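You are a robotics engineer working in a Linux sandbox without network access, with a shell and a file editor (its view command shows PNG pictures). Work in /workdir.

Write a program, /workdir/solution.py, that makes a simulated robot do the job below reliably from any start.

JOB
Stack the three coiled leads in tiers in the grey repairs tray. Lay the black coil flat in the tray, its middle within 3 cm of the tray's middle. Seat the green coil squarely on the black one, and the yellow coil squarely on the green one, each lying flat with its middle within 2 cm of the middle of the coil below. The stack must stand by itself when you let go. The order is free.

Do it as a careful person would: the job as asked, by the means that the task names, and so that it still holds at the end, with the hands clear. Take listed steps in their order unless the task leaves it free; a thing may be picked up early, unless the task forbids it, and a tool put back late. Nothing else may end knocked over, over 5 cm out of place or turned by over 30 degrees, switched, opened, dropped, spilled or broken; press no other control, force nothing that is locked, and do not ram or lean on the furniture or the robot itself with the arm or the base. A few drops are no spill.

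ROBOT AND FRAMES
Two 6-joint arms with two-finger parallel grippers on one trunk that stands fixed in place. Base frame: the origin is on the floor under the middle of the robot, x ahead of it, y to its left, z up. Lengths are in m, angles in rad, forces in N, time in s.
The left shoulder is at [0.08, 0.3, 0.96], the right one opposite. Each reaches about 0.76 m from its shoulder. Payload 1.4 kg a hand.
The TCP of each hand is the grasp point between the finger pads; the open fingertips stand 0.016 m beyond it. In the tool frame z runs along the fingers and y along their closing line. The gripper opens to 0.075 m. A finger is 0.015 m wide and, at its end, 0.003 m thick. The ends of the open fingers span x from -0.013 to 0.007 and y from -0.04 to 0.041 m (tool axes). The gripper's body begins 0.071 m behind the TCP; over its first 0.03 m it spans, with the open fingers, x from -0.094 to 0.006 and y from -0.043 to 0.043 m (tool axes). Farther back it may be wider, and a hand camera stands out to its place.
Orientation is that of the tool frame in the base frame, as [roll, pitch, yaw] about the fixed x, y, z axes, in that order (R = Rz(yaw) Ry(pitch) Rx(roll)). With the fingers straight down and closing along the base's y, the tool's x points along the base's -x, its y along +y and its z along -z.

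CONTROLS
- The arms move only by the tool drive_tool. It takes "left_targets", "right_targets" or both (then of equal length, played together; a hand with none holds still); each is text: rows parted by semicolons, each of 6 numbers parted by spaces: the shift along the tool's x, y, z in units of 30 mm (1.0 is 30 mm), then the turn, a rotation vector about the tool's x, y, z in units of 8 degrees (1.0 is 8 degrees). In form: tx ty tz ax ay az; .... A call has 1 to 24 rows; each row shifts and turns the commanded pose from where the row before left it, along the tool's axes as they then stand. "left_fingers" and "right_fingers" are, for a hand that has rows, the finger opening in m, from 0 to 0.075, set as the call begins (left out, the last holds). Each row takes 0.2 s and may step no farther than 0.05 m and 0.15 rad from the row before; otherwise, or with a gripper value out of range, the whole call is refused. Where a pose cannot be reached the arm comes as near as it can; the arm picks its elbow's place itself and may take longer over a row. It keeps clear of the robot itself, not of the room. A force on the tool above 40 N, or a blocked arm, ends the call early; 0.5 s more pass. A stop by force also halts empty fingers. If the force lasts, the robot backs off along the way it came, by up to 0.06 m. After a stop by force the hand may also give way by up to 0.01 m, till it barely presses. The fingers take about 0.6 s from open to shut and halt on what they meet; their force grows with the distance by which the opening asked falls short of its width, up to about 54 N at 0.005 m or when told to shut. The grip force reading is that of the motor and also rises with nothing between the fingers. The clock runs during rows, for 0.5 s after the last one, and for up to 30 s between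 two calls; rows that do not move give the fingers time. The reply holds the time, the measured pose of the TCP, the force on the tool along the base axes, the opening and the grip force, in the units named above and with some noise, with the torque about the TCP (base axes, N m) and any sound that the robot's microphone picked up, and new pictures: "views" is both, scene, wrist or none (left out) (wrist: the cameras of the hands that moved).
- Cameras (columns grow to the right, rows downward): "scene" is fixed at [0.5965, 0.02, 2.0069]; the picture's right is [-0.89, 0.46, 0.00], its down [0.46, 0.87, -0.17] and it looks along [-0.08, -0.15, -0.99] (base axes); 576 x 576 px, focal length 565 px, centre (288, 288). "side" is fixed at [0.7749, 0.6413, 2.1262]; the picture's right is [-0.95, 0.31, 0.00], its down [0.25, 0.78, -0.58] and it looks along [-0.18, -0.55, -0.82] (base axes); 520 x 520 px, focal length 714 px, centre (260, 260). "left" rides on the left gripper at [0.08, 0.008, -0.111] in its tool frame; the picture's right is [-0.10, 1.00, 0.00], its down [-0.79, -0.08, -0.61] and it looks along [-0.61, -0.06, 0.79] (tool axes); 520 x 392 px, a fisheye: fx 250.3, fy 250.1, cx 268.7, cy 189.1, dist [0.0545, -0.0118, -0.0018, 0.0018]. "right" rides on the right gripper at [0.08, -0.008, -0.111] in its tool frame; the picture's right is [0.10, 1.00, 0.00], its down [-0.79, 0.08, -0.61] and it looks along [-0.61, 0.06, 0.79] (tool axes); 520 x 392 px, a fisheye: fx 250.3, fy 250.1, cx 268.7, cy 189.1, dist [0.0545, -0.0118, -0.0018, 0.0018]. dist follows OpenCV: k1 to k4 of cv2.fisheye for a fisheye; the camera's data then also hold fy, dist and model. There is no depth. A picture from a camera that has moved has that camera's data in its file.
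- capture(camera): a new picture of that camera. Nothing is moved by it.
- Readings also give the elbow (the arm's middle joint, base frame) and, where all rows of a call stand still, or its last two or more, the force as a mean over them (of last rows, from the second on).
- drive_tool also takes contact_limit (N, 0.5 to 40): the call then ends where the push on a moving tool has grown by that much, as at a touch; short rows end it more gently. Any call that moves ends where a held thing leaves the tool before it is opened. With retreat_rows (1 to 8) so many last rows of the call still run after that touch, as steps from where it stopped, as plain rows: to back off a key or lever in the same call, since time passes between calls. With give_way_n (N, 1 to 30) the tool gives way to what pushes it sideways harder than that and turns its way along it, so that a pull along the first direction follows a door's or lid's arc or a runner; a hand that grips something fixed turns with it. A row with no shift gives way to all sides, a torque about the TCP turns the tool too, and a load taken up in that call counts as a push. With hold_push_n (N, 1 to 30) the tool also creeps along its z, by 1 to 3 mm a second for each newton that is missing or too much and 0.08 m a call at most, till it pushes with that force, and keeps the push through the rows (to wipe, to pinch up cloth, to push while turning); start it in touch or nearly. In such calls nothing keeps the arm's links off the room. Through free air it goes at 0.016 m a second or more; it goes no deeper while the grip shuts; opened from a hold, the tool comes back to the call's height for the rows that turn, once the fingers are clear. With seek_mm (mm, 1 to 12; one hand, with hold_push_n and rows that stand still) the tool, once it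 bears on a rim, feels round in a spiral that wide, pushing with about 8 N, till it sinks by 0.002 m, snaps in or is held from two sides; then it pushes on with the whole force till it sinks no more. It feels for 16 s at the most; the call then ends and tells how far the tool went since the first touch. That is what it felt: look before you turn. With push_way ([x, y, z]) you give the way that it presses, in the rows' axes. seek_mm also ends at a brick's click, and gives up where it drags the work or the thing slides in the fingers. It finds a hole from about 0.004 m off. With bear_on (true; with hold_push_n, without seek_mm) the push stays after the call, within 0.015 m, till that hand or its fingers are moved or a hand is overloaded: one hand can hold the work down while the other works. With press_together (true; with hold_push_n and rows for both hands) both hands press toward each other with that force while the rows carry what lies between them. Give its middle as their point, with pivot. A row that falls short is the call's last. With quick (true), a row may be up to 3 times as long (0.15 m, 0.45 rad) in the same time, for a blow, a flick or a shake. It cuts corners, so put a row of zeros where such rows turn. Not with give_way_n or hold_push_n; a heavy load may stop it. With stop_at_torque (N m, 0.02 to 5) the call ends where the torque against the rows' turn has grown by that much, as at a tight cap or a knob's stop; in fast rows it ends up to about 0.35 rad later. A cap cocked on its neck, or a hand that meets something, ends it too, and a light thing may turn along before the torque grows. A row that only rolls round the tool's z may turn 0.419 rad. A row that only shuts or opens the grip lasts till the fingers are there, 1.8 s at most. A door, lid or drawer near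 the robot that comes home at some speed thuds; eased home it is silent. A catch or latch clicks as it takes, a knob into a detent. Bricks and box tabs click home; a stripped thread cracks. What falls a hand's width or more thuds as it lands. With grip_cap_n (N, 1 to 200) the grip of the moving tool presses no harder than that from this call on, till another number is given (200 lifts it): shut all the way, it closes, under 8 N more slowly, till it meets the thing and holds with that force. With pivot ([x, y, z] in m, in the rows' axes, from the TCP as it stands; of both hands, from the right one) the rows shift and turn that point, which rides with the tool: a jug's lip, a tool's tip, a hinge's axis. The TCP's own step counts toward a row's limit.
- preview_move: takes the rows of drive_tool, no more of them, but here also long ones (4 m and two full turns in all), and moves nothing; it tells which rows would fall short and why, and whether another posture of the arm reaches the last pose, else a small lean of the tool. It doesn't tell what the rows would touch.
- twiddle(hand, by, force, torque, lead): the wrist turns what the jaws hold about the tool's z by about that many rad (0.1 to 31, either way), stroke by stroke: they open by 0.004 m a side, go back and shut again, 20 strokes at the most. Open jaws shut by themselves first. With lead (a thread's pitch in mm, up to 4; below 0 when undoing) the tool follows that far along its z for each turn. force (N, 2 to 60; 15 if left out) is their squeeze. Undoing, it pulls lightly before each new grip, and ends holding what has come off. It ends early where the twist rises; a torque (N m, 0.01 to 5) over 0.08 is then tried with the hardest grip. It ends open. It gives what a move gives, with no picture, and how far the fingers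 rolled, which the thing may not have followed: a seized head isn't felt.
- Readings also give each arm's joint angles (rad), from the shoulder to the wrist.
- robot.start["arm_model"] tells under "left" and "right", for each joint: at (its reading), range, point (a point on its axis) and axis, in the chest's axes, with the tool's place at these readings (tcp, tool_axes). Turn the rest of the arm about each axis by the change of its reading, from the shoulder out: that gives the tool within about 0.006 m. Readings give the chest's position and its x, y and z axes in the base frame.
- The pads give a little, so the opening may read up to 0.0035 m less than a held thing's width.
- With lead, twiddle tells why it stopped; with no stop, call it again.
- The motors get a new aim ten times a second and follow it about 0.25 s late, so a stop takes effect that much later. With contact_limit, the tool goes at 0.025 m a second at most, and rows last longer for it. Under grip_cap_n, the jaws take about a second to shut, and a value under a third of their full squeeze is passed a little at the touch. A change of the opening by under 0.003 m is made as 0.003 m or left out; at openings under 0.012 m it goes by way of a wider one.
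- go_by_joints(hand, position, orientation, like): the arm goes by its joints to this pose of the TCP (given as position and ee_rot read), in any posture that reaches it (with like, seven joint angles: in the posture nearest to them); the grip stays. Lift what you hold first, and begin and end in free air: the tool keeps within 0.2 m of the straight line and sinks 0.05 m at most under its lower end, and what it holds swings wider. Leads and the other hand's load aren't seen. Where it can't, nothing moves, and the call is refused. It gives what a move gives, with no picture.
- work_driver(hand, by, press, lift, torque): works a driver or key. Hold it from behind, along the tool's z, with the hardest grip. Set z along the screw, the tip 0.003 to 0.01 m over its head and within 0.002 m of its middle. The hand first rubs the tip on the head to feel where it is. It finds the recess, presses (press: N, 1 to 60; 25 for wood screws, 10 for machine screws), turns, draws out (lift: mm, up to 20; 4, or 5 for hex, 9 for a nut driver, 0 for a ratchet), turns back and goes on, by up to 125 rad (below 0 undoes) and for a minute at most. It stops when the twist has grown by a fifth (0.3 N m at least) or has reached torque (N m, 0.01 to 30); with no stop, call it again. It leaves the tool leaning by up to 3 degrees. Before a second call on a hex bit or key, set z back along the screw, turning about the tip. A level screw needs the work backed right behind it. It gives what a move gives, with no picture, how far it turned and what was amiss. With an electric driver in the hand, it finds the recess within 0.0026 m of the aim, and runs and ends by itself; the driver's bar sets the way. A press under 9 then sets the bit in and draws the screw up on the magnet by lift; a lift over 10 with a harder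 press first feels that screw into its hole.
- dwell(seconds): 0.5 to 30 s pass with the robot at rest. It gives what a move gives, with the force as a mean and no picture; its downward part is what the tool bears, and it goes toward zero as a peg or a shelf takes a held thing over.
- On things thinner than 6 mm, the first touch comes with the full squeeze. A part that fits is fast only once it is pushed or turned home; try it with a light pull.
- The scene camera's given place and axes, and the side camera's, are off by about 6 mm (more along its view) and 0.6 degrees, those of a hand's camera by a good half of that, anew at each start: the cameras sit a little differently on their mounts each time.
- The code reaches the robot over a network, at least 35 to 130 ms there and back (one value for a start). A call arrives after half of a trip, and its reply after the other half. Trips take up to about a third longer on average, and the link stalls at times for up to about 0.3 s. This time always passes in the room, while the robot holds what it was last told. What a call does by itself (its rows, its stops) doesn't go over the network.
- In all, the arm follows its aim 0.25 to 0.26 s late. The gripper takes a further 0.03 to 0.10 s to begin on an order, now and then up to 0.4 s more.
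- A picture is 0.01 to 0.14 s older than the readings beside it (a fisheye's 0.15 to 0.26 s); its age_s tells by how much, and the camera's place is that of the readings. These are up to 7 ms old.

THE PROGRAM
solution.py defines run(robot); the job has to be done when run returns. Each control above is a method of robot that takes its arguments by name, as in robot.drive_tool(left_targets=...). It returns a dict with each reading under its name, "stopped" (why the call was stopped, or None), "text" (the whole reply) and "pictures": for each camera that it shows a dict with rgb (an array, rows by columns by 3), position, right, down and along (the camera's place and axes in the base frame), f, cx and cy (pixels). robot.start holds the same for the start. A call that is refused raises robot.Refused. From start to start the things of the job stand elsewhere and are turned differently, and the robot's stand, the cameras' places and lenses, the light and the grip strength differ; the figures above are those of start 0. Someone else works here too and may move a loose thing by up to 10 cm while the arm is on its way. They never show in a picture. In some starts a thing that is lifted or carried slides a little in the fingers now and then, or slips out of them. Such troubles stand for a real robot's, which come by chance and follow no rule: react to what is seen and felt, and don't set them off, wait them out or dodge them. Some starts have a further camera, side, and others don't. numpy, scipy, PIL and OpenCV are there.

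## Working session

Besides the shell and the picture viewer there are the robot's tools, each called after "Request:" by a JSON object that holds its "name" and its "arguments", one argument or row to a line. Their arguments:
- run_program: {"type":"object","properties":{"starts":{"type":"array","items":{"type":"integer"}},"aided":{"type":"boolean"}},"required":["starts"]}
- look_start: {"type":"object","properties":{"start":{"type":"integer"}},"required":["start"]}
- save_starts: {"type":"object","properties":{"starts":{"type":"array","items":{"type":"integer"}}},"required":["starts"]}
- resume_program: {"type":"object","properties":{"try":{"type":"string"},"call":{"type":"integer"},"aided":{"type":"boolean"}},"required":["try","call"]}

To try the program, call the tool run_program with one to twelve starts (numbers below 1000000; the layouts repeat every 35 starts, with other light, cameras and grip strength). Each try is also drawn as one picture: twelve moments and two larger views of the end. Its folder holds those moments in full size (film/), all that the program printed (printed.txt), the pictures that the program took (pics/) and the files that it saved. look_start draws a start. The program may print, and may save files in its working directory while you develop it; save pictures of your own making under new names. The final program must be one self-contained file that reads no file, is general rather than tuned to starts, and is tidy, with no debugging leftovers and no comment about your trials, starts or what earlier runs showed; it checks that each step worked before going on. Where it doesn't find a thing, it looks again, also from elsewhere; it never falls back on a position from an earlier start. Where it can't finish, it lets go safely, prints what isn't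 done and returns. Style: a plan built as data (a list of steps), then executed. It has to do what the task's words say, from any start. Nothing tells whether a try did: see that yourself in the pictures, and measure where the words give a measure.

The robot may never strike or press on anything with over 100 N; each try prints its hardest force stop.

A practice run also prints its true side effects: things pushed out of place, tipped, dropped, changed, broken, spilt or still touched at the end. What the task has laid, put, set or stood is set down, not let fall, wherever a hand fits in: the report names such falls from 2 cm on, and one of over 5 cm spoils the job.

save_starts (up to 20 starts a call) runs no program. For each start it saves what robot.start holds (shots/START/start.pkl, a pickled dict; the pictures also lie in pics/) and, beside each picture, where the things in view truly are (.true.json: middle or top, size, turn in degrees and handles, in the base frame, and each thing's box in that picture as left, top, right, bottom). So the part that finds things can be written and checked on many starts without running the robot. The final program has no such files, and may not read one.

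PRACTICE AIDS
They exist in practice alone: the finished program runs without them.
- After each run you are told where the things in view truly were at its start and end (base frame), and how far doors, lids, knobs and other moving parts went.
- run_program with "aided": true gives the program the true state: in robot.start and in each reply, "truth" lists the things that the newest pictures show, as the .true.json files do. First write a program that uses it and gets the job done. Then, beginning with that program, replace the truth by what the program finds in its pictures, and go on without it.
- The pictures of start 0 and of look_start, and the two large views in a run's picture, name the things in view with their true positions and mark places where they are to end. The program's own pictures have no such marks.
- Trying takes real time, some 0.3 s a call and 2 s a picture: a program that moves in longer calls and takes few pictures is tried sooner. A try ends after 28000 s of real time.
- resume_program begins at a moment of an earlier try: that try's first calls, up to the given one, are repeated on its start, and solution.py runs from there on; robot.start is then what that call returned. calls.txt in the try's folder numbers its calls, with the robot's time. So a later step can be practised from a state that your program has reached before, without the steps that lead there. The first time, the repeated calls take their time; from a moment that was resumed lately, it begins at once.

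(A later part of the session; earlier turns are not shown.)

```bash
cd /workdir && cat src/c_see.py
```

```text
# ---------------------------------------------------------------- seeing

WOOD = np.array([170.0, 150.0, 122.0])
CELL, EDGE_NOISE = 0.0025, 0.002
GRID = np.stack(np.meshgrid(np.arange(0.15, 1.1, CELL), np.arange(-0.75, 0.75, CELL), indexing="ij"), -1)

Sighting = namedtuple("Sighting", "pose quality shown")
Marks = namedtuple("Marks", "points own tint grain")


def oval(half_axes, angles, z=0.0):
    return np.stack([half_axes[0] * np.cos(angles), half_axes[1] * np.sin(angles), 0 * angles + z], -1)


def coil_outline():
    """Points on the outer face of a coil."""
    angles = np.linspace(0, 2 * np.pi, 60, endpoint=False)
    section = ((-0.003, -0.014), (0.0, -0.010), (0.0, 0.010), (-0.003, 0.014))
    return np.vstack([oval(np.array([0.0585, 0.0665]) + out, angles, z) for out, z in section])


def tray_outline():
    """The rounded corners of the tray."""
    levels = (-TRAY_HEIGHT / 2, TRAY_HEIGHT / 2)
    return np.vstack([block((-x, x), (-y, y), levels) for x, y in TRAY_HALF - 0.008 * np.eye(2)])


def balanced(weights):
    return (weights - weights.mean()) / np.abs(weights - weights.mean()).sum()


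def plug_marks():
    """Points inside a coil, weighted for two dark plugs with bright tips."""
    x, y = np.mgrid[-17:18, -17:18].reshape(2, -1) * 0.002
    x, y = x[np.hypot(x, y) < 0.0345], y[np.hypot(x, y) < 0.0345]
    off = np.abs(np.abs(x) - 0.012)
    tips, bodies = (off < 0.006) & (y > 0.011) & (y < 0.026), (off < 0.008) & (y > -0.024) & (y < 0.01)
    return np.c_[x, y, 0 * x], balanced(1.0 * tips - bodies)


def strap_marks():
    """Points on a coil's top, weighted for a gap in its colour at either strap."""
    angles = rad(np.arange(-24.0, 25, 3))
    arcs = [oval((r, r + 0.008), angles + side, 0.012) for side in (0, np.pi) for r in (0.050, 0.053)]
    return np.vstack(arcs), balanced(np.tile(-1.0 * (np.abs(angles) < rad(7)), 4))


COIL_OUTLINE, TRAY_OUTLINE, PLUG_MARKS, STRAP_MARKS = coil_outline(), tray_outline(), plug_marks(), strap_marks()


def peaks(score, count, least, gap):
    """The cells of a map's highest peaks, at least so high and so many cells apart."""
    score, cells = score.astype(np.float32), []
    while len(cells) < count and score.max() > least:
        cells.append(np.unravel_index(score.argmax(), score.shape))
        least = max(least, 0.5 * score.max())
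        cv2.circle(score, (int(cells[-1][1]), int(cells[-1][0])), gap, 0.0, -1)
    return cells


def correlation(rows, pattern):
    """How well each row follows a pattern, from -1 to 1."""
    if len(pattern) < 20:
        return np.zeros(len(rows))
    rows, pattern = rows - rows.mean(1, keepdims=True), pattern - pattern.mean()
    return rows @ pattern / (np.linalg.norm(rows, axis=1) * length(pattern) + 1e-9)


class View:
    """One picture, balanced on the wood of the bench, with a map of likeness for each kind of thing."""

    def __init__(self, picture, offset=0.0):
        self.picture = picture
        self.origin = np.array(picture["position"], float) + offset
        self.axes = np.array([picture[k] for k in ("right", "down", "along")], float)
        rgb = cv2.GaussianBlur(np.asarray(picture["rgb"], np.float32), (0, 0), 0.6)
        r, g, b = rgb.transpose(2, 0, 1)
        warm = (r > 1.1 * b) & (r > 0.97 * g) & (b > 0.5 * r) & (r > 0.5 * np.percentile(r, 90))
        r, g, b = (rgb * (WOOD / np.median(rgb[warm], axis=0) if warm.sum() > 500 else 1.0)).transpose(2, 0, 1)
        total, top = r + g + b + 20, np.maximum(np.maximum(r, g), b)
        yellow = ramp((np.minimum(r, g) - b) / total, 0.15, 0.27)
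        green = ramp((g - np.maximum(r, b)) / total, 0.025, 0.11)
        plain = 1 - np.maximum(yellow, green)
        cool = ramp((b - r) / total, -0.045, 0.0)
        self.maps = {"yellow": yellow, "green": green,
                     "black": plain * ramp(np.log(top + 1), np.log(75), np.log(24)),
                     "tray": plain * np.maximum(cool * ramp(top, 185, 115), ramp(top, 85, 50)),
                     "wood": plain * np.maximum((1 - cool) * ramp(top, 45, 70), ramp(top, 195, 215)),
                     "light": np.log(total)}
        self.open = np.ones(top.shape, np.float32)
        if picture.get("model") == "fisheye":
            rows, columns = np.indices(top.shape)
            self.open[np.hypot(rows - top.shape[0] / 2, columns - top.shape[1] / 2) > 0.53 * top.shape[1]] = 0

    def solid(self, kind, scale):
        """A thing's map with the narrow gaps between the strands of a coil filled."""
        size = 2 * int(0.004 * scale) + 1
        brush = cv2.getStructuringElement(cv2.MORPH_ELLIPSE, (size, size))
        return cv2.morphologyEx(self.maps[kind], cv2.MORPH_CLOSE, brush)

    def project(self, points):
        picture = self.picture
        x, y, z = np.moveaxis((points - self.origin) @ self.axes.T, -1, 0)
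        if picture.get("model") == "fisheye":
            off = np.maximum(np.hypot(x, y), 1e-9)
            angle = np.minimum(np.arctan2(off, z), 1.6)
            scale = angle * (1 + sum(k * angle ** (2 * i + 2) for i, k in enumerate(picture["dist"]))) / off
        else:
            scale = 1 / np.maximum(z, 1e-3)
        return np.stack([picture["cx"] + picture["f"] * x * scale,
                         picture["cy"] + picture.get("fy", picture["f"]) * y * scale], -1) - 0.5

    def read(self, image, pixels):
        flat = np.clip(pixels, -99, 9999).astype(np.float32).reshape(len(pixels), -1, 2)
        return cv2.remap(image.astype(np.float32), flat, None, cv2.INTER_LINEAR).reshape(pixels.shape[:-1])

    def hide(self, bodies, margin=0):
        """Rule out what lies behind these convex clouds of points, with a margin in pixels."""
        for body in bodies:
            hull = cv2.convexHull(np.clip(self.project(body), -4000, 4000).astype(np.int32))
            cv2.fillConvexPoly(self.open, hull, 0.0)
            cv2.polylines(self.open, [hull], True, 0.0, 2 * margin + 1)

    def share_hidden(self, bodies, coil):
        """How much of a coil's rim these convex clouds would hide."""
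        hulls = [cv2.convexHull(self.project(body).astype(np.float32)) for body in bodies]
        rim = self.project(carry(coil, oval(COIL_MIDLINE + 0.006, rad(np.arange(0.0, 360, 20)))))
        return np.mean([any(cv2.pointPolygonTest(hull, (x, y), True) > -4 for hull in hulls) for x, y in rim])

    def from_above(self, kind, z):
        """A map laid on the level z, blank where the camera does not see."""
        pixels = self.project(np.dstack([GRID, np.full(GRID.shape[:2], z)]))
        return self.read(self.maps[kind], pixels) * self.read(self.open, pixels)

    def silhouette(self, outline, pose, count=60):
        """Points evenly spread along a thing's edge in the picture, their pixels and the way outward."""
        pixels = self.project(carry(pose, outline))
        hull = cv2.convexHull(pixels.astype(np.float32), returnPoints=False).ravel()
        hull = np.r_[hull, hull[0]]
        run = np.r_[0, np.cumsum(np.linalg.norm(np.diff(pixels[hull], axis=0), axis=1))]
        spread = np.linspace(0, run[-1], count, endpoint=False)
        points = np.stack([np.interp(spread, run, column) for column in outline[hull].T], 1)
        pixels = self.project(carry(pose, points))
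        along = np.roll(pixels, -1, 0) - np.roll(pixels, 1, 0)
        out = along[:, ::-1] * [1, -1] / np.maximum(np.linalg.norm(along, axis=1, keepdims=True), 1e-6)
        return points, pixels, out * np.sign(np.sum(out * (pixels - pixels.mean(0))))

    def edges(self, image, pixels, out, scale, reach):
        """Along each outward line, where the thing's colour ends, how sharply, and whether that is in sight."""
        band = max(2, int(round(0.003 * scale)))
        span = max(2, int(round(reach * scale)))
        steps = np.arange(-span - band, span + band + 1)
        line = pixels[:, None] + out[:, None] * steps[:, None]
        sums = np.cumsum(self.read(image, line), 1)
        shown = np.cumsum(self.read(self.open, line), 1)
        sight = shown[:, 2 * band:] - shown[:, :-2 * band] > 2 * band - 0.5
        drop = sight * (2 * sums[:, band:-band] - sums[:, :-2 * band] - sums[:, 2 * band:]) / band
        where = steps[band:-band] + 0.5
        best = (drop * (1 - 0.4 * (where / (span + 1)) ** 2)).argmax(1)
        near = np.maximum(drop, 0) ** 2 * (np.abs(where - where[best][:, None]) <= 1.5)
        return near @ where / (near.sum(1) + 1e-9), drop[np.arange(len(best)), best], sight[:, span]

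    def fit(self, kind, guess, free, reaches=(0.012, 0.007, 0.004, 0.004)):
        """Fit a thing's outline to the picture. free: how far it may be off the guess, in place and turn."""
        outline = TRAY_OUTLINE if kind == "tray" else COIL_OUTLINE
        scale = self.picture["f"] / length(guess.p - self.origin)
        image, free, change = self.solid(kind, scale), np.array(free), np.zeros(6)

        def posed(c):
            return Pose(guess.p + c[:3] * free[:3], rotation(c[3:] * free[3:]) @ guess.R)

        for reach in reaches:
            points, pixels, out = self.silhouette(outline, posed(change))
            offset, sharp, _ = self.edges(image, pixels, out, scale, reach)
            slopes = np.stack([np.sum((self.project(carry(posed(change + nudge), points)) - pixels) * out, 1)
                               for nudge in 0.01 * np.eye(6)], 1) / 0.01 / scale
            wanted = offset / scale + slopes @ change
            for spread in np.geomspace(reach, max(EDGE_NOISE, reach / 4), 6):
                weight = ramp(sharp, 0.08, 0.45) / (1 + ((wanted - slopes @ change) / spread) ** 2) / EDGE_NOISE ** 2
                change = np.linalg.solve(slopes.T * weight @ slopes + np.eye(6), slopes.T * weight @ wanted)
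        _, pixels, out = self.silhouette(outline, posed(change))
        offset, sharp, sight = self.edges(image, pixels, out, scale, 0.006)
        agree = ramp(sharp, 0.08, 0.3) * ramp(np.abs(offset) / scale, 0.005, 0.003)
        return Sighting(posed(change), agree.sum() / max(sight.sum(), 0.35 * len(sight)), sight.mean())

    def search(self, colour, guess, span, free):
        """Try a coil's outline at all shifts within the span, and fit it from the few best ones."""
        points, _, out = self.silhouette(COIL_OUTLINE, guess)
        shifts = block(*(0.005 * np.arange(-n, n + 1) for n in np.round(np.array(span) / 0.005)))[:, None]
        pixels = self.project(carry(guess, points) + shifts)
        scale = self.picture["f"] / length(guess.p - self.origin)
        image, score = self.solid(colour, scale), 0
        for step in (0.0025, 0.006):
            inside, outside = pixels - step * scale * out, pixels + step * scale * out
            sight = self.read(self.open, inside) * self.read(self.open, outside)
            score += (sight * (self.read(image, inside) - self.read(image, outside))).sum(1)
        fits = []
        for _ in range(3):
            shift = shifts[score.argmax(), 0]
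            fits.append(self.fit(colour, shifted(guess, shift), free))
            score[np.linalg.norm(shifts[:, 0] - shift, axis=1) < 0.014] = -np.inf
        return max(fits, key=lambda seen: seen.quality * seen.shown ** 0.3)

    def looks(self, colour, points):
        """At these points, the likeness to a colour and the fine grain of the brightness."""
        tint, fine, coarse = (cv2.GaussianBlur(self.maps[kind], (0, 0), blur)
                              for kind, blur in ((colour, 1.5), ("light", 1.2), ("light", 6.0)))
        pixels = self.project(points)
        return self.read(tint, pixels), self.read(fine - coarse, pixels)

    def marks(self, colour, coil):
        """Points on and just off the side of a coil that faces the camera, and how they look in this picture."""
        angles = rad(np.arange(0.0, 360, 4))
        points = np.vstack([oval(COIL_MIDLINE + 0.003, angles, z) for z in np.arange(-0.026, 0.023, 0.002)])
        facing = np.sum(points * FLAT * (carry(inverse(coil), self.origin) - points), 1) > 0.0005
        points = points[facing & (self.read(self.open, self.project(carry(coil, points))) > 0.5)]
        own = self.read(cv2.erode(self.solid(colour, 1000), np.ones((5, 5))), self.project(carry(coil, points))) > 0.5
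        return Marks(points, own, *self.looks(colour, carry(coil, points)))

    def trace(self, colour, marks, poses):
        """For each pose of a coil, how well its marks from an earlier picture match this one."""
        tint, grain = self.looks(colour, np.array([carry(pose, marks.points) for pose in poses]))
        return (correlation(tint, marks.tint) + correlation(grain[:, marks.own], marks.grain[marks.own])) / 2

    def coil_yaw(self, colour, centre):
        """The turn of a level coil, told by its two plugs and by the straps that break its colour."""
        yaws = rad(np.arange(0, 360, 3))
        score = 0
        for kind, (points, weights) in (("light", PLUG_MARKS), (colour, STRAP_MARKS)):
            pixels = self.project(np.array([carry(Pose(centre, turn(2, yaw)), points) for yaw in yaws]))
            score += self.read(self.maps[kind], pixels) @ weights
        return yaws[score.argmax()]

    def ring_spots(self, colour, z, count=3):
        """The likeliest middles of a coil of this colour on the level z."""
        image = self.from_above(colour, z)
        x, y = np.mgrid[-34:35, -34:35] * CELL
        radius, sector = np.hypot(x, y), np.floor(np.arctan2(y, x) / rad(30)) % 12
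        scores = []
        for k in range(12):
            wall, inside, outside = (
                cv2.filter2D(image, -1, np.float32(band / band.sum()))
                for band in ((sector == k) & (radius > a) & (radius < b)
                             for a, b in ((0.048, 0.065), (0.029, 0.039), (0.074, 0.084))))
            scores.append(np.clip(wall - np.maximum(0.7 * inside, outside), 0, 0.5))
        return [np.r_[GRID[cell], z] for cell in peaks(np.mean(scores, 0), count, 0.06, 16)]

    def find_coil(self, colour, levels):
        """The best sighting of a level coil with its middle on one of the levels, or None."""
        best = None
        for z in levels:
            for spot in self.ring_spots(colour, z):
                guess = Pose(spot, turn(2, self.coil_yaw(colour, spot)))
                rough = self.fit(colour, guess, (0.01, 0.01, 0.002, 0.01, 0.01, 1.0)).pose.p
                guess = Pose(rough, turn(2, self.coil_yaw(colour, rough)))
                seen = self.fit(colour, guess, (0.01, 0.01, 1e-4, 1e-3, 1e-3, 0.01), (0.005, 0.004))
                if not best or seen.quality * seen.shown > best.quality * best.shown:
                    best = seen
            if best and best.quality > 0.8:
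                break
        return best

    def find_tray(self, near=None):
        """The best sighting of the tray, anywhere or near a place: a grey rectangle of its size with wood round it."""
        z, grid = BENCH + TRAY_HEIGHT / 2, GRID[::2, ::2]
        grey, black, green, yellow, wood = (self.from_above(kind, z)[::2, ::2] for kind in ("tray", *COLOURS, "wood"))
        filling = grey * (1 - 0.5 * black) if near is None else np.maximum(grey, np.maximum(green, yellow))
        offsets = np.stack(np.mgrid[-42:43, -42:43], -1) * 2 * CELL
        yaws, scores = rad(np.arange(-90, 90, 10)), []
        for yaw in yaws:
            beyond = (np.abs(offsets @ turn(2, yaw)[:2, :2]) - TRAY_HALF).max(-1)
            inside, border = beyond < 0, (beyond > 0.012) & (beyond < 0.035)
            scores.append(cv2.filter2D(filling, -1, np.float32(inside / inside.sum())) ** 2
                          * cv2.filter2D(wood, -1, np.float32(border / border.sum())))
        scores = np.array(scores) * (1 if near is None else np.linalg.norm(grid - near[:2], axis=-1) < 0.16)
        found = []
        for cell in peaks(scores.max(0), 2, 0.2, 20):
            for k in np.argsort(-scores[:, cell[0], cell[1]])[:3]:
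                seen = self.fit("tray", Pose(np.r_[grid[cell], z], turn(2, yaws[k])),
                                (0.02, 0.02, 1e-4, 1e-3, 1e-3, 0.2), (0.025, 0.012, 0.006, 0.004))
                found.append((scores[k][cell] * seen.quality * seen.shown, seen))
        return max(found, key=lambda option: option[0], default=(0, None))[1]
```

```bash
cd /workdir && cat src/d_plan.py
```

```text
# ---------------------------------------------------------------- what is known of the bench

UNSURE, SURE, VERY_SURE = 0.35, 0.6, 0.75
LEVELS = [BENCH + COIL_HEIGHT * (tier + 0.5) for tier in range(3)]
COIL_UNDERSIDE = oval(COIL_MIDLINE + COIL_WALL / 2, rad(np.arange(0.0, 360, 10)), -COIL_HEIGHT / 2)


class Bench:
    """The tray, the coils (upper ones last) and the bare wood round them, as last seen."""

    def __init__(self):
        self.tray, self.last_tray, self.coils, self.view = None, None, {}, None
        self.to_bare_edge = self.to_clutter = None
        self.failed, self.fallen, self.faint, self.touched_up = [], set(), set(), Counter()

    def missing(self):
        return [colour for colour in COLOURS if colour not in self.coils] + ["tray"] * (self.tray is None)

    def lay(self, colour, pose):
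        self.coils.pop(colour, None)
        self.coils[colour] = pose

    def cover(self, colour):
        """The coils that lie on this one."""
        order = list(self.coils)
        return [other for other in order[order.index(colour) + 1:]
                if apart(self.coils[other].p, self.coils[colour].p) < 2 * COIL_MIDLINE.min()]

    def beyond_tray(self, points):
        return (np.abs((points - self.tray.p) @ self.tray.R)[..., :2] - TRAY_HALF).max(-1)

    def resting(self, pose, lower):
        """How a coil comes to lie at this place: on the lowest plane that clears all that is under its wall."""
        ring = oval(COIL_MIDLINE, rad(np.arange(0.0, 360, 4))) @ pose.R.T * FLAT
        beyond = self.beyond_tray(pose.p + ring)
        level = BENCH + np.select([beyond < -TRAY_WALL, beyond < 0], [TRAY_FLOOR, TRAY_HEIGHT], 0.0)
        for other in lower:
            offsets = (pose.p + ring - other.p) * FLAT
            top = other.p[2] + (COIL_HEIGHT / 2 - offsets @ other.R[:, 2]) / other.R[2, 2]
            level = np.where(np.linalg.norm(offsets, axis=1) < COIL_REACH - 0.002, np.maximum(level, top), level)
        dx, dy, z = linprog(UP, A_ub=-(ring + UP), b_ub=-level, bounds=[(-1, 1), (-1, 1), (0, 2)]).x
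        normal = unit(np.array([-dx, -dy, 1.0]))
        tip = rotation(unit(np.cross(UP, normal)) * np.arccos(normal[2]))
        return Pose(np.r_[pose.p[:2], z + COIL_HEIGHT / 2 / normal[2]], tip @ turn(2, bearing(pose.R[:, 0])))

    def note_tray(self, view):
        """Once seen, the tray is sought near that place. The coils in it move with it."""
        before = self.last_tray
        found = view.find_tray(before and before.p)
        self.tray = found.pose if found and found.quality > SURE and found.shown > 0.5 else None
        if before and self.tray and apart(before.p, self.tray.p) > 0.008:
            for colour, coil in self.coils.items():
                if apart(coil.p, before.p) < 0.06:
                    self.coils[colour] = shifted(coil, self.tray.p - before.p)
        self.last_tray = self.tray or before

    def note_coil(self, view, colour):
        """A coil that lies hidden under another is taken to be there still."""
        known = self.coils.get(colour)
        covered = bool(known and self.cover(colour))
        levels = ([known.p[2]] if known else []) + ([] if covered else LEVELS)
        found = view.find_coil(colour, levels)
        if found and found.quality > (VERY_SURE if covered else SURE):
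            moved = apart(found.pose.p, known.p) if known else np.inf
            if moved > 0.04 and not covered:
                self.lay(colour, found.pose)
            elif moved > 0.012 or not covered:
                self.coils[colour] = found.pose
        elif not covered:
            self.coils.pop(colour, None)
            return
        view.hide([carry(self.coils[colour], COIL_OUTLINE)])

    def survey(self, view, wanted):
        """Find the wanted things in a picture, upper coils first, and work out how each coil rests."""
        if "tray" in wanted:
            self.note_tray(view)
        for colour in self.missing() + list(reversed(self.coils)):
            if colour in wanted and colour != "tray":
                self.note_coil(view, colour)
        lower = []
        for colour, coil in self.coils.items() if self.tray else ():
            for _ in range(3):
                ray, rest = coil.p - view.origin, self.resting(coil, lower)
                coil = Pose(view.origin + ray * (rest.p[2] - view.origin[2]) / ray[2], rest.R)
            self.coils[colour] = coil
            lower.append(coil)

    def unchanged(self, view, place, but=None):
        """Whether the things near a place still lie where they did, as far as they can be seen."""
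        for name, known in [("tray", self.tray), *self.coils.items()]:
            if name == but or name in self.faint or apart(known.p, place) > 0.25 or name != "tray" and self.cover(name):
                continue
            here = view.fit(name, known, (0.01, 0.01, 1e-4, 1e-3, 1e-3, 0.02))
            if here.shown > (0.4 if name == "tray" else 0.65):
                if here.quality < UNSURE or apart(here.pose.p, known.p) > 0.008:
                    return False
            elif name != "tray":
                found = view.find_coil(name, [known.p[2]])
                if found and found.quality > VERY_SURE and found.shown > 0.4 and apart(found.pose.p, known.p) > 0.012:
                    return False
        return True

    def chart(self, view):
        """Map the bare wood, and the clutter: whatever is bulky and neither wood, tray nor coil."""
        self.view = view
        ground = np.dstack([GRID, np.full(GRID.shape[:2], BENCH)])
        pixels = view.project(ground)
        other = (view.read(view.maps["wood"], pixels) < 0.5).astype(np.uint8)
        for outline, pose in [(TRAY_OUTLINE, self.tray)] + [(COIL_OUTLINE, coil) for coil in self.coils.values()]:
            shade = np.zeros(view.open.shape, np.uint8)
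            cv2.fillConvexPoly(shade, cv2.convexHull(view.project(carry(pose, outline)).astype(np.int32)), 1)
            other[view.read(cv2.dilate(shade, np.ones((7, 7))), pixels) > 0] = 0
        self.to_bare_edge, self.to_clutter = (
            CELL * cv2.distanceTransform(1 - cv2.morphologyEx(mask, cv2.MORPH_OPEN, np.ones((size, size))),
                                         cv2.DIST_L2, 5)
            for mask, size in ((other, 2), (other * (view.read(view.open, pixels) > 0.5).astype(np.uint8), 9)))

    def room(self, points, but=None):
        """The least gap between these points and the tray's wall or any coil but the one named."""
        wall = np.abs(self.beyond_tray(points) + TRAY_WALL / 2) - TRAY_WALL / 2
        gaps = [np.maximum(wall, points[..., 2] - BENCH - TRAY_HEIGHT).min()]
        for colour, coil in self.coils.items():
            if colour != but:
                x, y, z = np.moveaxis((points - coil.p) @ coil.R, -1, 0)
                gaps.append(np.maximum(np.hypot(x, y) - COIL_REACH, z - COIL_HEIGHT / 2).min())
        return min(gaps)

    def clutter_room(self, points):
        """The same for the clutter, taken to be a little higher than the tray."""
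        cells = np.clip(((points[..., :2] - GRID[0, 0]) / CELL).astype(int), 0, np.array(GRID.shape[:2]) - 1)
        return np.maximum(self.to_clutter[cells[..., 0], cells[..., 1]], points[..., 2] - BENCH - 0.06).min()

    def bare_spots(self, colour):
        """Places on the bench where this coil could be laid down clear of everything."""
        spots = np.c_[GRID[::8, ::8].reshape(-1, 2), self.to_bare_edge[::8, ::8].ravel()]
        spots = spots[spots[:, 2] > COIL_REACH + 0.012] * FLAT + (BENCH + COIL_HEIGHT / 2) * UP
        return [spot for spot in spots if self.room(spot - COIL_HEIGHT * UP, colour) > COIL_REACH + 0.025]


# ---------------------------------------------------------------- choosing a move

OPEN_TO_TAKE, OPEN_TO_LEAVE = 0.042, 0.035
GRIP_HEIGHT, HOVER, CARRYING_HEIGHT, HOOK_FORCE = 0.008, 0.045, 1.04, 3.5
PITCHES = rad((15, 26, 35, 42, 47, 54, 60, 66))
HAND_TO_TAKE, HAND_TO_LEAVE, HAND_SHUT = (np.vstack(hand_parts(w)) for w in (OPEN_TO_TAKE, OPEN_TO_LEAVE, 0.0))

Landing = namedtuple("Landing", "cost above down")
Move = namedtuple("Move", "cost steps")
NO_LANDING, NO_MOVE = Landing(np.inf, None, None), Move(np.inf, [])


def cheapest(options, default):
    return min(options, key=lambda option: option[0], default=default)


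def crowding(bench, arm, points, but=None):
    """A cost for coming near the bench top, the tray, a coil, the clutter or the other arm where it is parked."""
    gap = bench.room(points, but)
    to_other = np.maximum(points[:, 0] - 0.37, np.abs(points[:, 1] + ARM_BASE[arm.hand][1]) - 0.05).min()
    if gap < -0.002 or points[:, 2].min() < BENCH or to_other < 0.04:
        return np.inf
    return 3 * (ramp(gap, 0.02, 0.0) ** 2 + ramp(bench.clutter_room(points), 0.02, 0.0) + ramp(to_other, 0.08, 0.04))


def stiff_aloft(arm, tool):
    """A cost for a pose that the wrist cannot keep at the height of carrying."""
    aloft = Pose(np.r_[tool.p[:2], CARRYING_HEIGHT], tool.R)
    return 0.0 if arm.strain(aloft) < np.inf else length(arm.nearest(aloft).p - aloft.p) / 0.03


def tried_before(bench, tool):
    """A cost for a pose like one that has already failed."""
    return 2.0 * sum(length(tool.p - old.p) < 0.025 and length(rotvec(tool.R.T @ old.R)) < 0.35 for old in bench.failed)


def wall_grasp(angle, side, pitch):
    """The tool's pose, in a coil's axes, with one finger on either side of its wall."""
    point = oval(COIL_MIDLINE, angle, GRIP_HEIGHT)
    heading = bearing(point[:2] / COIL_MIDLINE ** 2) + side * np.pi / 2
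    return Pose(point, turn(2, heading) @ turn(1, -pitch) @ FINGERS_DOWN)


def slid(grasp, sag, swing, drop):
    """A grasp after the coil has sagged and swung about the fingers and dropped between them."""
    out = unit(grasp.p * FLAT)
    R = rotation(sag * np.cross(out, UP) + swing * out)
    return compose(inverse(Pose(grasp.p - R @ grasp.p - drop * UP, R)), grasp)


def grasp_cost(bench, arm, colour, tool, degrees):
    """How awkward a grasp is that lies so many degrees round the wall from the plugs' tips."""
    ahead = unit(tool.R[:, 2] * FLAT) @ arm.outward(tool.p)[0]
    strain = arm.strain(tool, 0.006) + arm.strain(shifted(tool, HOVER * UP), 0.003) if ahead > -0.2 else np.inf
    if strain == np.inf:
        return np.inf
    in_the_way = np.interp(abs(degrees), (16, 32, 50, 64, 72, 90, 108, 116, 128),
                           (0.0, 1.8, 0.9, 0.1, 0.2, 1.0, 0.2, 0.3, 1.5))
    near_edge = 1.5 * ramp(bench.clutter_room(tool.p), 0.08, 0.03)
    return (strain + in_the_way + near_edge + 1.5 * ramp(ahead, 0.6, -0.2) + stiff_aloft(arm, tool)
            + tried_before(bench, tool) + crowding(bench, arm, carry(tool, HAND_TO_TAKE), colour))


def grasps(bench, arm, colour, coil):
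    """For each side and pitch of the hand, the best place on the wall: away from plugs, straps and leads."""
    for side in (-1, 1):
        for pitch in PITCHES:
            options = [(degrees, wall_grasp(rad(90.0 + degrees), side, pitch)) for degrees in range(-128, 129, 8)]
            cost, grasp = cheapest([(grasp_cost(bench, arm, colour, compose(coil, grasp), degrees), grasp)
                                    for degrees, grasp in options], None)
            if cost < np.inf:
                yield cost + ((pitch - rad(32)) / rad(22)) ** 2, grasp


def landing(bench, arm, colour, grasp, seat, spare, yaws=None):
    """The best way to lay a held coil on a seat. Where the arm is too short, the coil comes in with its far side up."""
    out, _ = arm.outward(seat)
    heel = seat - COIL_MIDLINE.mean() * out - COIL_HEIGHT / 2 * UP
    rim = BENCH + TRAY_HEIGHT + COIL_HEIGHT / 2 - seat[2] if bench.beyond_tray(seat) < 0 else 0.0
    rise = (max(rim, 0.0) + 0.025) * UP
    tips = [rotation(np.cross(out, UP) * rad(tilt)) for tilt in range(0, 29, 2)]

    def flattest(yaw, lift):
        for tip in tips:
            coil = Pose(heel + tip @ (seat - heel) + lift, tip @ turn(2, yaw))
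            strain = arm.strain(compose(coil, grasp), spare)
            if strain < np.inf:
                return coil, strain
        return None, np.inf

    options = []
    for yaw in yaws or bearing(out) + rad(np.arange(-80, 81, 10)) - bearing(grasp.R[:, 2] - grasp.R[:, 0]):
        down, strain = flattest(yaw, 0 * UP)
        above, strain_above = flattest(yaw, rise) if down else (None, np.inf)
        if above:
            cost = (strain + strain_above) / 2 + tilt_of(down) / rad(3) + tilt_of(above) / rad(12)
            tool = compose(down, grasp)
            cost += crowding(bench, arm, carry(tool, HAND_TO_LEAVE), colour) + tried_before(bench, tool)
            cost += stiff_aloft(arm, compose(above, grasp))
            options += [Landing(cost, above, down)] * bool(cost < np.inf)
    return cheapest([way._replace(cost=way.cost + np.interp(
        bench.view.share_hidden(arm.bodies(compose(way.above, grasp)), way.above), (0.35, 0.6, 0.75), (0, 1.5, 8)))
        for way in sorted(options, key=lambda way: way.cost)[:8]], NO_LANDING)


def transfer(bench, arm, colour, coil, seat):
    """The best way for one hand to take a coil and lay it on a seat: cost, grasp and landing."""
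    best = np.inf, None, NO_LANDING
    if arm.outward(coil.p)[1] < 0.70 and arm.outward(seat)[1] < 0.72:
        for cost, grasp in sorted(grasps(bench, arm, colour, coil), key=lambda option: option[0]):
            if cost < best[0]:
                way = landing(bench, arm, colour, grasp, seat, 0.008)
                best = cheapest([best, (cost + way.cost, grasp, way)], None)
    return best


def carry_steps(arm, colour, grasp, target):
    return [("take", arm, colour, grasp), ("lay", arm, target)]


def direct_move(bench, arms, colour, seat, target):
    options = [(*transfer(bench, arm, colour, bench.coils[colour], seat), arm) for arm in arms]
    cost, grasp, _, arm = cheapest(options, None)
    return Move(cost, carry_steps(arm, colour, grasp, target)) if cost < np.inf else NO_MOVE


def relay_move(bench, arms, colour, seat):
    """Lay the coil on bare wood, where the arm that is nearer to the seat can take it anew."""
    coil, moves = bench.coils[colour], []
    first, second = (min(arms, key=lambda arm: arm.outward(point)[1]) for point in (coil.p, seat))

    def awkward(spot):
        return (sum(max(arm.outward(spot)[1] - 0.5, 0.0) ** 2 * 100 for arm in (first, second)) + apart(spot, coil.p)
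                + 0.7 * ramp(bench.room(spot - COIL_HEIGHT * UP, colour), 0.16, 0.09))

    spots = sorted((spot for spot in bench.bare_spots(colour) if apart(spot, coil.p) > 0.04), key=awkward)
    for _ in range(4):
        if spots:
            cost, grasp, way = transfer(bench, first, colour, coil, spots[0])
            if cost < np.inf:
                laid = Pose(spots[0], turn(2, bearing(way.down.R[:, 0])))
                onward = min(transfer(bench, second, colour, laid, seat)[0], 100.0)
                moves.append(Move(cost + onward + 1.0, carry_steps(first, colour, grasp, spots[0])))
            spots = [spot for spot in spots if apart(spot, spots[0]) > 0.035]
    return cheapest(moves, NO_MOVE)


def hook_pose(way, heading, pitch, roll):
    """The tool's pose, from a coil's middle, with the shut fingertips just inside the wall on the side it is to go."""
    R = turn(2, heading) @ turn(1, -pitch) @ turn(2, roll) @ FINGERS_DOWN
    return Pose(0.036 * way + (COIL_HEIGHT / 2 - 0.005) * UP - FINGERTIP * R[:, 2], R)


def drawing_move(bench, arms, colour):
    """Hook a coil that lies too far for a grasp and draw it nearer."""
    coil, moves = bench.coils[colour], []
    arm = min(arms, key=lambda arm: arm.outward(coil.p)[1])
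    out, distance = arm.outward(coil.p)
    for veer in rad((0, -15, 15, -30, 30, -45, 45)):
        way = -turn(2, veer) @ out
        for stroke in np.array([1.0, 0.6]) * np.clip((distance - 0.55) / np.cos(veer), 0.05, 0.12):
            trail = np.linspace(0, stroke, 5)[:, None, None] * way
            if bench.room(carry(coil, COIL_UNDERSIDE) + trail[1:], colour) < 0.004:
                continue
            for heading in bearing(out) + rad((0, -15, 15)):
                for roll in rad((0, -30, 30, -55, 55, -75, 75, -95, 95)):
                    for pitch in rad(np.arange(40, 83, 3)):
                        hook = hook_pose(way, heading, pitch, roll)
                        tool = shifted(hook, coil.p)
                        if arm.strain(shifted(tool, 0.015 * UP), 0.012) < np.inf:
                            points = carry(tool, HAND_SHUT)
                            cost = (pitch / rad(10) + abs(roll) / rad(60) + abs(veer) / rad(25) - 25 * stroke
                                    + tried_before(bench, tool)
                                    + 300 * max(BENCH + 0.012 - points[:, 2].min(), 0.0)
                                    + 300 * max(0.012 - bench.room(points + trail, colour), 0.0))
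                            moves.append(Move(cost, [("draw", arm, colour, hook, stroke * way)]))
                            break
    return cheapest(moves, NO_MOVE)


def next_move(bench, arms, colour, seat, target):
    """The next move that brings a coil toward its seat."""
    move = direct_move(bench, arms, colour, seat, target)
    if move.cost > 5:
        move = cheapest([move, relay_move(bench, arms, colour, seat)], None)
    return move if move.cost < 100 else drawing_move(bench, arms, colour)


def seat_on(bench, arms, below):
    """Where a coil's middle is to go: on the middle of what is below, a little nearer if that is a long reach."""
    base = bench.tray if below == "tray" else bench.coils[below]
    outs, distances = zip(*(arm.outward(base.p) for arm in arms))
    if below == "tray":
        nearer, z = 0.015 * ramp(min(distances), 0.56, 0.62), BENCH + TRAY_FLOOR + COIL_HEIGHT / 2
    else:
        nearer, z = 0.003 * ramp(min(distances), 0.61, 0.65), base.p[2] + COIL_HEIGHT
    return np.r_[(base.p - nearer * unit(sum(outs)))[:2], z]
```

```bash
cd /workdir && cat src/e_run.py
```

```text
# ---------------------------------------------------------------- doing it

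PARKED = {hand: Pose(np.array([0.24, base[1], 1.01]), turn(1, -rad(12)) @ FINGERS_DOWN)
          for hand, base in ARM_BASE.items()}
LOOKOUT = {hand: Pose(np.array([0.38, 0.7 * base[1], 1.14]), turn(1, -rad(30)) @ FINGERS_DOWN)
           for hand, base in ARM_BASE.items()}
GREATEST_OFFSET = 0.045
SLIDES = block(rad(np.arange(-10, 37, 2)), rad(np.arange(-24, 25, 2)), np.arange(0.0, 0.009, 0.002))

Load = namedtuple("Load", "colour grasp marks origin taken offset first_grasp")


class Worker:
    """Carries out the steps. Each returns whether it worked."""

    def __init__(self, robot):
        self.robot, self.bench = robot, Bench()
        self.arms = [Arm(robot, hand) for hand in HANDS]
        self.load = None

    def look(self, camera="scene"):
        """A new picture, with what the arms hide ruled out."""
        picture = self.robot.capture(camera=camera)["pictures"][camera]
        riding = [arm for arm in self.arms if arm.hand == camera]
        view = View(picture, riding[0].offset if riding else 0.0)
        if riding:
            view.hide(riding[0].bodies()[:3], 5)
        else:
            view.hide([body for arm in self.arms for body in arm.bodies()], 4)
        return view

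    def route(self, arm, goal, fingers=None):
        """The two upper corners of the lowest clear way to a goal. It leaves room for a held coil to sag."""
        start, load, bench = arm.pose, self.load, self.bench
        grasps_to_allow = [load.grasp, slid(load.grasp, rad(18), 0.0, 0.0)] if load else []
        cloud = np.vstack(hand_parts(arm.opening if fingers is None else fingers)
                          + [carry(inverse(grasp), COIL_UNDERSIDE) for grasp in grasps_to_allow])
        ways = []
        for z in np.arange(min(start.p[2], goal.p[2]), 1.15, 0.01):
            ends = [shifted(pose, max(z - pose.p[2], 0.0) * UP) for pose in (start, goal)]
            points = np.array([carry(arm.nearest(pose), cloud) for pose in ends[:1] + between(*ends, 0.012)])
            gap = points[..., 2].min() - BENCH
            if bench.view and not bench.missing():
                gap = min(gap, bench.room(points, load and load.colour), bench.clutter_room(points))
            else:
                gap -= 3 * COIL_HEIGHT
            ways.append((-gap, ends))
            if gap > (0.024 if load else 0.034):
                break
        return cheapest(ways, None)[1]

    def travel(self, arm, goal, fingers=None):
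        """Take the empty hand up, across and down to a goal."""
        return arm.go(*self.route(arm, goal, fingers), goal, fingers=fingers)

    def ferry(self, arm, goal):
        """Lift the held coil until it is seen to hang clear, and take it across to above a goal."""
        for _ in range(4):
            up, over = self.route(arm, goal)
            if arm.pose.p[2] > arm.nearest(up).p[2] - 0.006:
                break
            if not arm.go(up, step=0.02):
                return False
            self.check_grasp(arm)
        return arm.go(up, over)

    def park(self):
        """Draw both arms back from the bench. One that sticks on the way rises and sets out anew."""
        for arm in self.arms:
            home = PARKED[arm.hand]
            if length(arm.pose.p - home.p) > 0.05 and not self.travel(arm, home, OPEN_TO_LEAVE):
                high = Pose(np.r_[(arm.pose.p - 0.02 * arm.outward(arm.pose.p)[0])[:2], 1.07], arm.pose.R)
                arm.go(shifted(arm.pose, 0.04 * UP), high, free=False)
                arm.rest_at(arm.nearest(high))
                self.travel(arm, home, OPEN_TO_LEAVE)
            if not arm.in_step:
                arm.rest_at(home)
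            arm.trim = np.zeros(3)

    def other_views(self):
        """Pictures of the bench from elsewhere."""
        if "side" in self.robot.start["pictures"]:
            yield self.look("side")
        for arm in self.arms:
            self.travel(arm, LOOKOUT[arm.hand])
            views = self.look(), self.look(arm.hand)
            self.park()
            yield from views

    def survey(self):
        """Look at the whole bench with the arms drawn back; for what is not found, look again and from elsewhere."""
        bench = self.bench
        self.park()
        view = self.look()
        bench.survey(view, ("tray",) + COLOURS)
        if bench.missing():
            bench.survey(self.look(), bench.missing())
        bench.faint = set(bench.missing())
        for other in self.other_views() if bench.missing() else ():
            bench.survey(other, bench.missing())
            if not bench.missing():
                break
        if bench.tray:
            bench.chart(view)

    def approach(self, arm, colour, goal, fingers):
        """Hover over the goal, and set the hand right by its own camera. False if the coil is not where it was."""
        coil, hover = self.bench.coils[colour], shifted(goal, HOVER * UP)
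        spot = compose(inverse(coil), goal).p
        arrived = self.travel(arm, hover, fingers)
        for _ in range(4 if arrived else 0):
            seen = self.look(arm.hand).search(colour, coil, (0.03, 0.03, 0.015), (0.01, 0.01, 0.01, 0.06, 0.06, 0.03))
            arm.offset = arm.offset + goal.p - carry(seen.pose, spot)
            if seen.quality < SURE or seen.shown < 0.35 or length(arm.offset * FLAT) > GREATEST_OFFSET:
                break
            if apart(arm.pose.p, hover.p) < 0.006:
                if not self.bench.unchanged(self.look(), goal.p):
                    break
                return length(rotvec(arm.nearest(goal).R.T @ goal.R)) < rad(6)
            if not arm.go(hover, step=0.012):
                break
        arm.offset = np.zeros(3)
        return False

    def holding(self, arm):
        return 0.6 * COIL_WALL < arm.opening < 1.8 * COIL_WALL

    def descend(self, arm, goal):
        """Lower the open fingers on both sides of a coil's wall. False if something holds them up."""
        for _ in range(2):
            if not arm.go(goal, step=0.012, free=False):
                return False
            if arm.pose.p[2] < goal.p[2] + 0.006:
                break
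        return arm.pose.p[2] < goal.p[2] + 0.008

    def take(self, arm, colour, grasp):
        """Grip a coil by its wall."""
        coil = self.bench.coils[colour]
        goal = compose(coil, shifted(grasp, 0.002 * unit(grasp.p * FLAT)))
        if self.approach(arm, colour, goal, OPEN_TO_TAKE) and self.descend(arm, goal):
            arm.grip(0.0, 4)
            if self.holding(arm):
                grasp = shifted(grasp, (arm.pose.p[2] - goal.p[2]) * UP)
                marks = self.look(arm.hand).marks(colour, compose(arm.pose, inverse(grasp)))
                self.load = Load(colour, grasp, marks, coil, arm.pose, arm.offset, grasp)
                arm.burden = inverse(grasp).p, -COIL_WEIGHT * UP
                return True
            arm.grip(OPEN_TO_LEAVE)
        self.bench.failed.append(goal)
        return False

    def check_grasp(self, arm):
        """See by the hand's camera whether the coil has slid in the fingers, and follow it if so."""
        load = self.load
        options = [slid(load.first_grasp, *slide) for slide in SLIDES]
        match = self.look(arm.hand).trace(load.colour, load.marks, [compose(arm.pose, inverse(g)) for g in options])
        match -= 0.2 * np.array([length(grasp.R - load.grasp.R) for grasp in options])
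        if match.max() > 0.3:
            self.load = load._replace(grasp=options[match.argmax()])

    def bring(self, arm, seat):
        """Carry the held coil over a seat and line it up there. Gives its landing, or None."""
        bench, colour = self.bench, self.load.colour
        way = landing(bench, arm, colour, self.load.grasp, seat, 0.004)
        if not way.above or not self.ferry(arm, compose(way.above, self.load.grasp)):
            return None
        for _ in range(4):
            self.check_grasp(arm)
            grasp, view = self.load.grasp, self.look()
            expected = compose(arm.pose, inverse(grasp))
            seen = view.search(colour, expected, (0.05, 0.05, 0), (0.01, 0.01, 1e-3, 0.02, 0.02, 0.05))
            if seen.quality > SURE and seen.shown > 0.25:
                arm.offset = arm.offset + (seen.pose.p - expected.p) * FLAT
            view.hide([carry(compose(arm.pose, inverse(grasp)), COIL_OUTLINE)], 3)
            if seen.quality < UNSURE and seen.shown > 0.5 or not bench.unchanged(view, seat, colour):
                bench.failed.append(compose(way.down, grasp))
                return None
            yaw = bearing(way.down.R[:, 0])
            for changes in ((0,), (-8, 8, -16, 16)):
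                way = landing(bench, arm, colour, grasp, seat, 0.0, [yaw + rad(change) for change in changes])
                if way.above:
                    break
            else:
                return None
            miss = compose(way.above, grasp).p - arm.pose.p
            if length(miss * [1, 1, 0.3]) < 0.005:
                break
            if not arm.go(compose(way.above, grasp), step=0.015):
                return None
        return way if self.holding(arm) else None

    def lower(self, arm, tool):
        """Lower the held coil until it bears. False if it stays too high or is lost."""
        arm.go(shifted(tool, 0.012 * UP), step=0.015, free=False)
        burden, arm.burden = arm.burden, None
        for depth in (0.003, 0.013):
            arm.go(shifted(tool, -depth * UP), step=0.004, free=False)
            if arm.pose.p[2] > tool.p[2] - depth - 0.003 or not self.holding(arm):
                break
        if self.holding(arm) and arm.pose.p[2] < tool.p[2] + 0.022:
            return True
        arm.burden = burden
        self.bench.failed.append(tool)
        return False

    def release(self, arm, coil):
        """Ease the grip so that a tilted coil settles flat, then open and rise."""
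        width, colour = arm.opening, self.load.colour
        for ease in np.arange(0.0035, 0.028 * tilt_of(coil) + 0.001, 0.0035):
            arm.grip(width + ease, 1)
        arm.grip(OPEN_TO_LEAVE)
        self.load = arm.burden = None
        self.bench.lay(colour, coil)
        self.bench.fallen.discard(colour)
        arm.go(shifted(arm.pose, 0.04 * UP), step=0.015, free=False)

    def put_back(self, arm):
        """Return the held coil to where it was taken, unless it has slipped out."""
        load = self.load
        arm.offset = load.offset
        if self.holding(arm):
            self.ferry(arm, shifted(load.taken, HOVER * UP))
        if self.holding(arm):
            self.lower(arm, load.taken)
        if self.holding(arm):
            self.release(arm, load.origin)
        else:
            self.load = arm.burden = None
            self.bench.coils.pop(load.colour)
            self.bench.fallen.add(load.colour)

    def lay(self, arm, target):
        """Set the held coil down on the thing named, or on a bare spot."""
        way = self.bring(arm, seat_on(self.bench, self.arms, target) if isinstance(target, str) else target)
        if way and self.lower(arm, compose(way.down, self.load.grasp)):
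            self.release(arm, way.down)
            return True
        self.put_back(arm)
        return False

    def draw(self, arm, colour, hook, stroke):
        """Press the shut fingertips into a coil and slide it along the bench."""
        goal = shifted(hook, self.bench.coils[colour].p)
        self.bench.failed.append(goal)
        if not self.approach(arm, colour, goal, 0.0):
            return False
        drawn = arm.go(goal, step=0.01, free=False)
        arm.burden = FINGERTIP * UP, HOOK_FORCE * UP
        drawn = drawn and arm.follow([goal] * 4, free=False)
        arm.burden = FINGERTIP * UP, HOOK_FORCE * (UP - unit(stroke))
        drawn = drawn and arm.go(shifted(goal, stroke), step=0.01, free=False)
        arm.burden = None
        arm.go(shifted(arm.pose, HOVER * UP - 0.05 * stroke), step=0.015, free=False)
        self.bench.coils[colour] = shifted(self.bench.coils[colour], stroke)
        return drawn


# ---------------------------------------------------------------- the job

Tier = namedtuple("Tier", "colour below wanted allowed")

PLAN = [Tier("black", "tray", wanted=0.024, allowed=0.028),
        Tier("green", "black", wanted=0.013, allowed=0.018),
        Tier("yellow", "green", wanted=0.013, allowed=0.018)]
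MOST_MOVES, MOST_TOUCH_UPS = 40, 2


def seated(worker, tier, tolerance):
    """Whether a coil is seen to lie flat on the thing below, with its middle within the tolerance."""
    bench = worker.bench
    if {tier.colour, tier.below, "tray"} & set(bench.missing()):
        return False
    coil, base = bench.coils[tier.colour], bench.tray if tier.below == "tray" else bench.coils[tier.below]
    return (apart(coil.p, base.p) < tolerance and tilt_of(coil) < rad(4)
            and abs(coil.p[2] - seat_on(bench, worker.arms, tier.below)[2]) < 0.008)


def next_steps(worker):
    """The steps of the next move, for the lowest tier that needs one."""
    bench, arms = worker.bench, worker.arms
    for number, tier in enumerate(PLAN, 1):
        colour, upper = tier.colour, COLOURS[number:]
        if {colour, "tray"} & set(bench.missing()):
            return []
        seat = seat_on(bench, arms, tier.below)
        if not seated(worker, tier, tier.allowed):
            in_the_way = [other for other, coil in bench.coils.items() if other in upper
                          and (other in bench.cover(colour) or apart(coil.p, seat) < 2 * COIL_REACH - 0.004)]
            if in_the_way:
                return relay_move(bench, arms, in_the_way[-1], seat).steps
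            return next_move(bench, arms, colour, seat, tier.below).steps
        untidy = colour in bench.fallen or not seated(worker, tier, tier.wanted)
        if untidy and not bench.cover(colour) and bench.touched_up[colour] < MOST_TOUCH_UPS:
            bench.touched_up[colour] += 1
            steps = direct_move(bench, arms, colour, seat, tier.below).steps
            if steps:
                return steps
    return []


def run(robot):
    worker = Worker(robot)
    worker.survey()
    for _ in range(MOST_MOVES):
        steps = next_steps(worker)
        if not steps:
            break
        for action, *details in steps:
            if not getattr(worker, action)(*details):
                break
        worker.survey()
    for name in worker.bench.missing():
        print("Not found:", name)
    left = [tier for tier in PLAN if not seated(worker, tier, tier.allowed)]
    for colour, below, *_ in left:
        print("Not done: the %s coil is not seated on the %s" % (colour, below if below == "tray" else below + " coil"))
    if not left:
        print("Done: black, green and yellow are stacked in the tray.")
```

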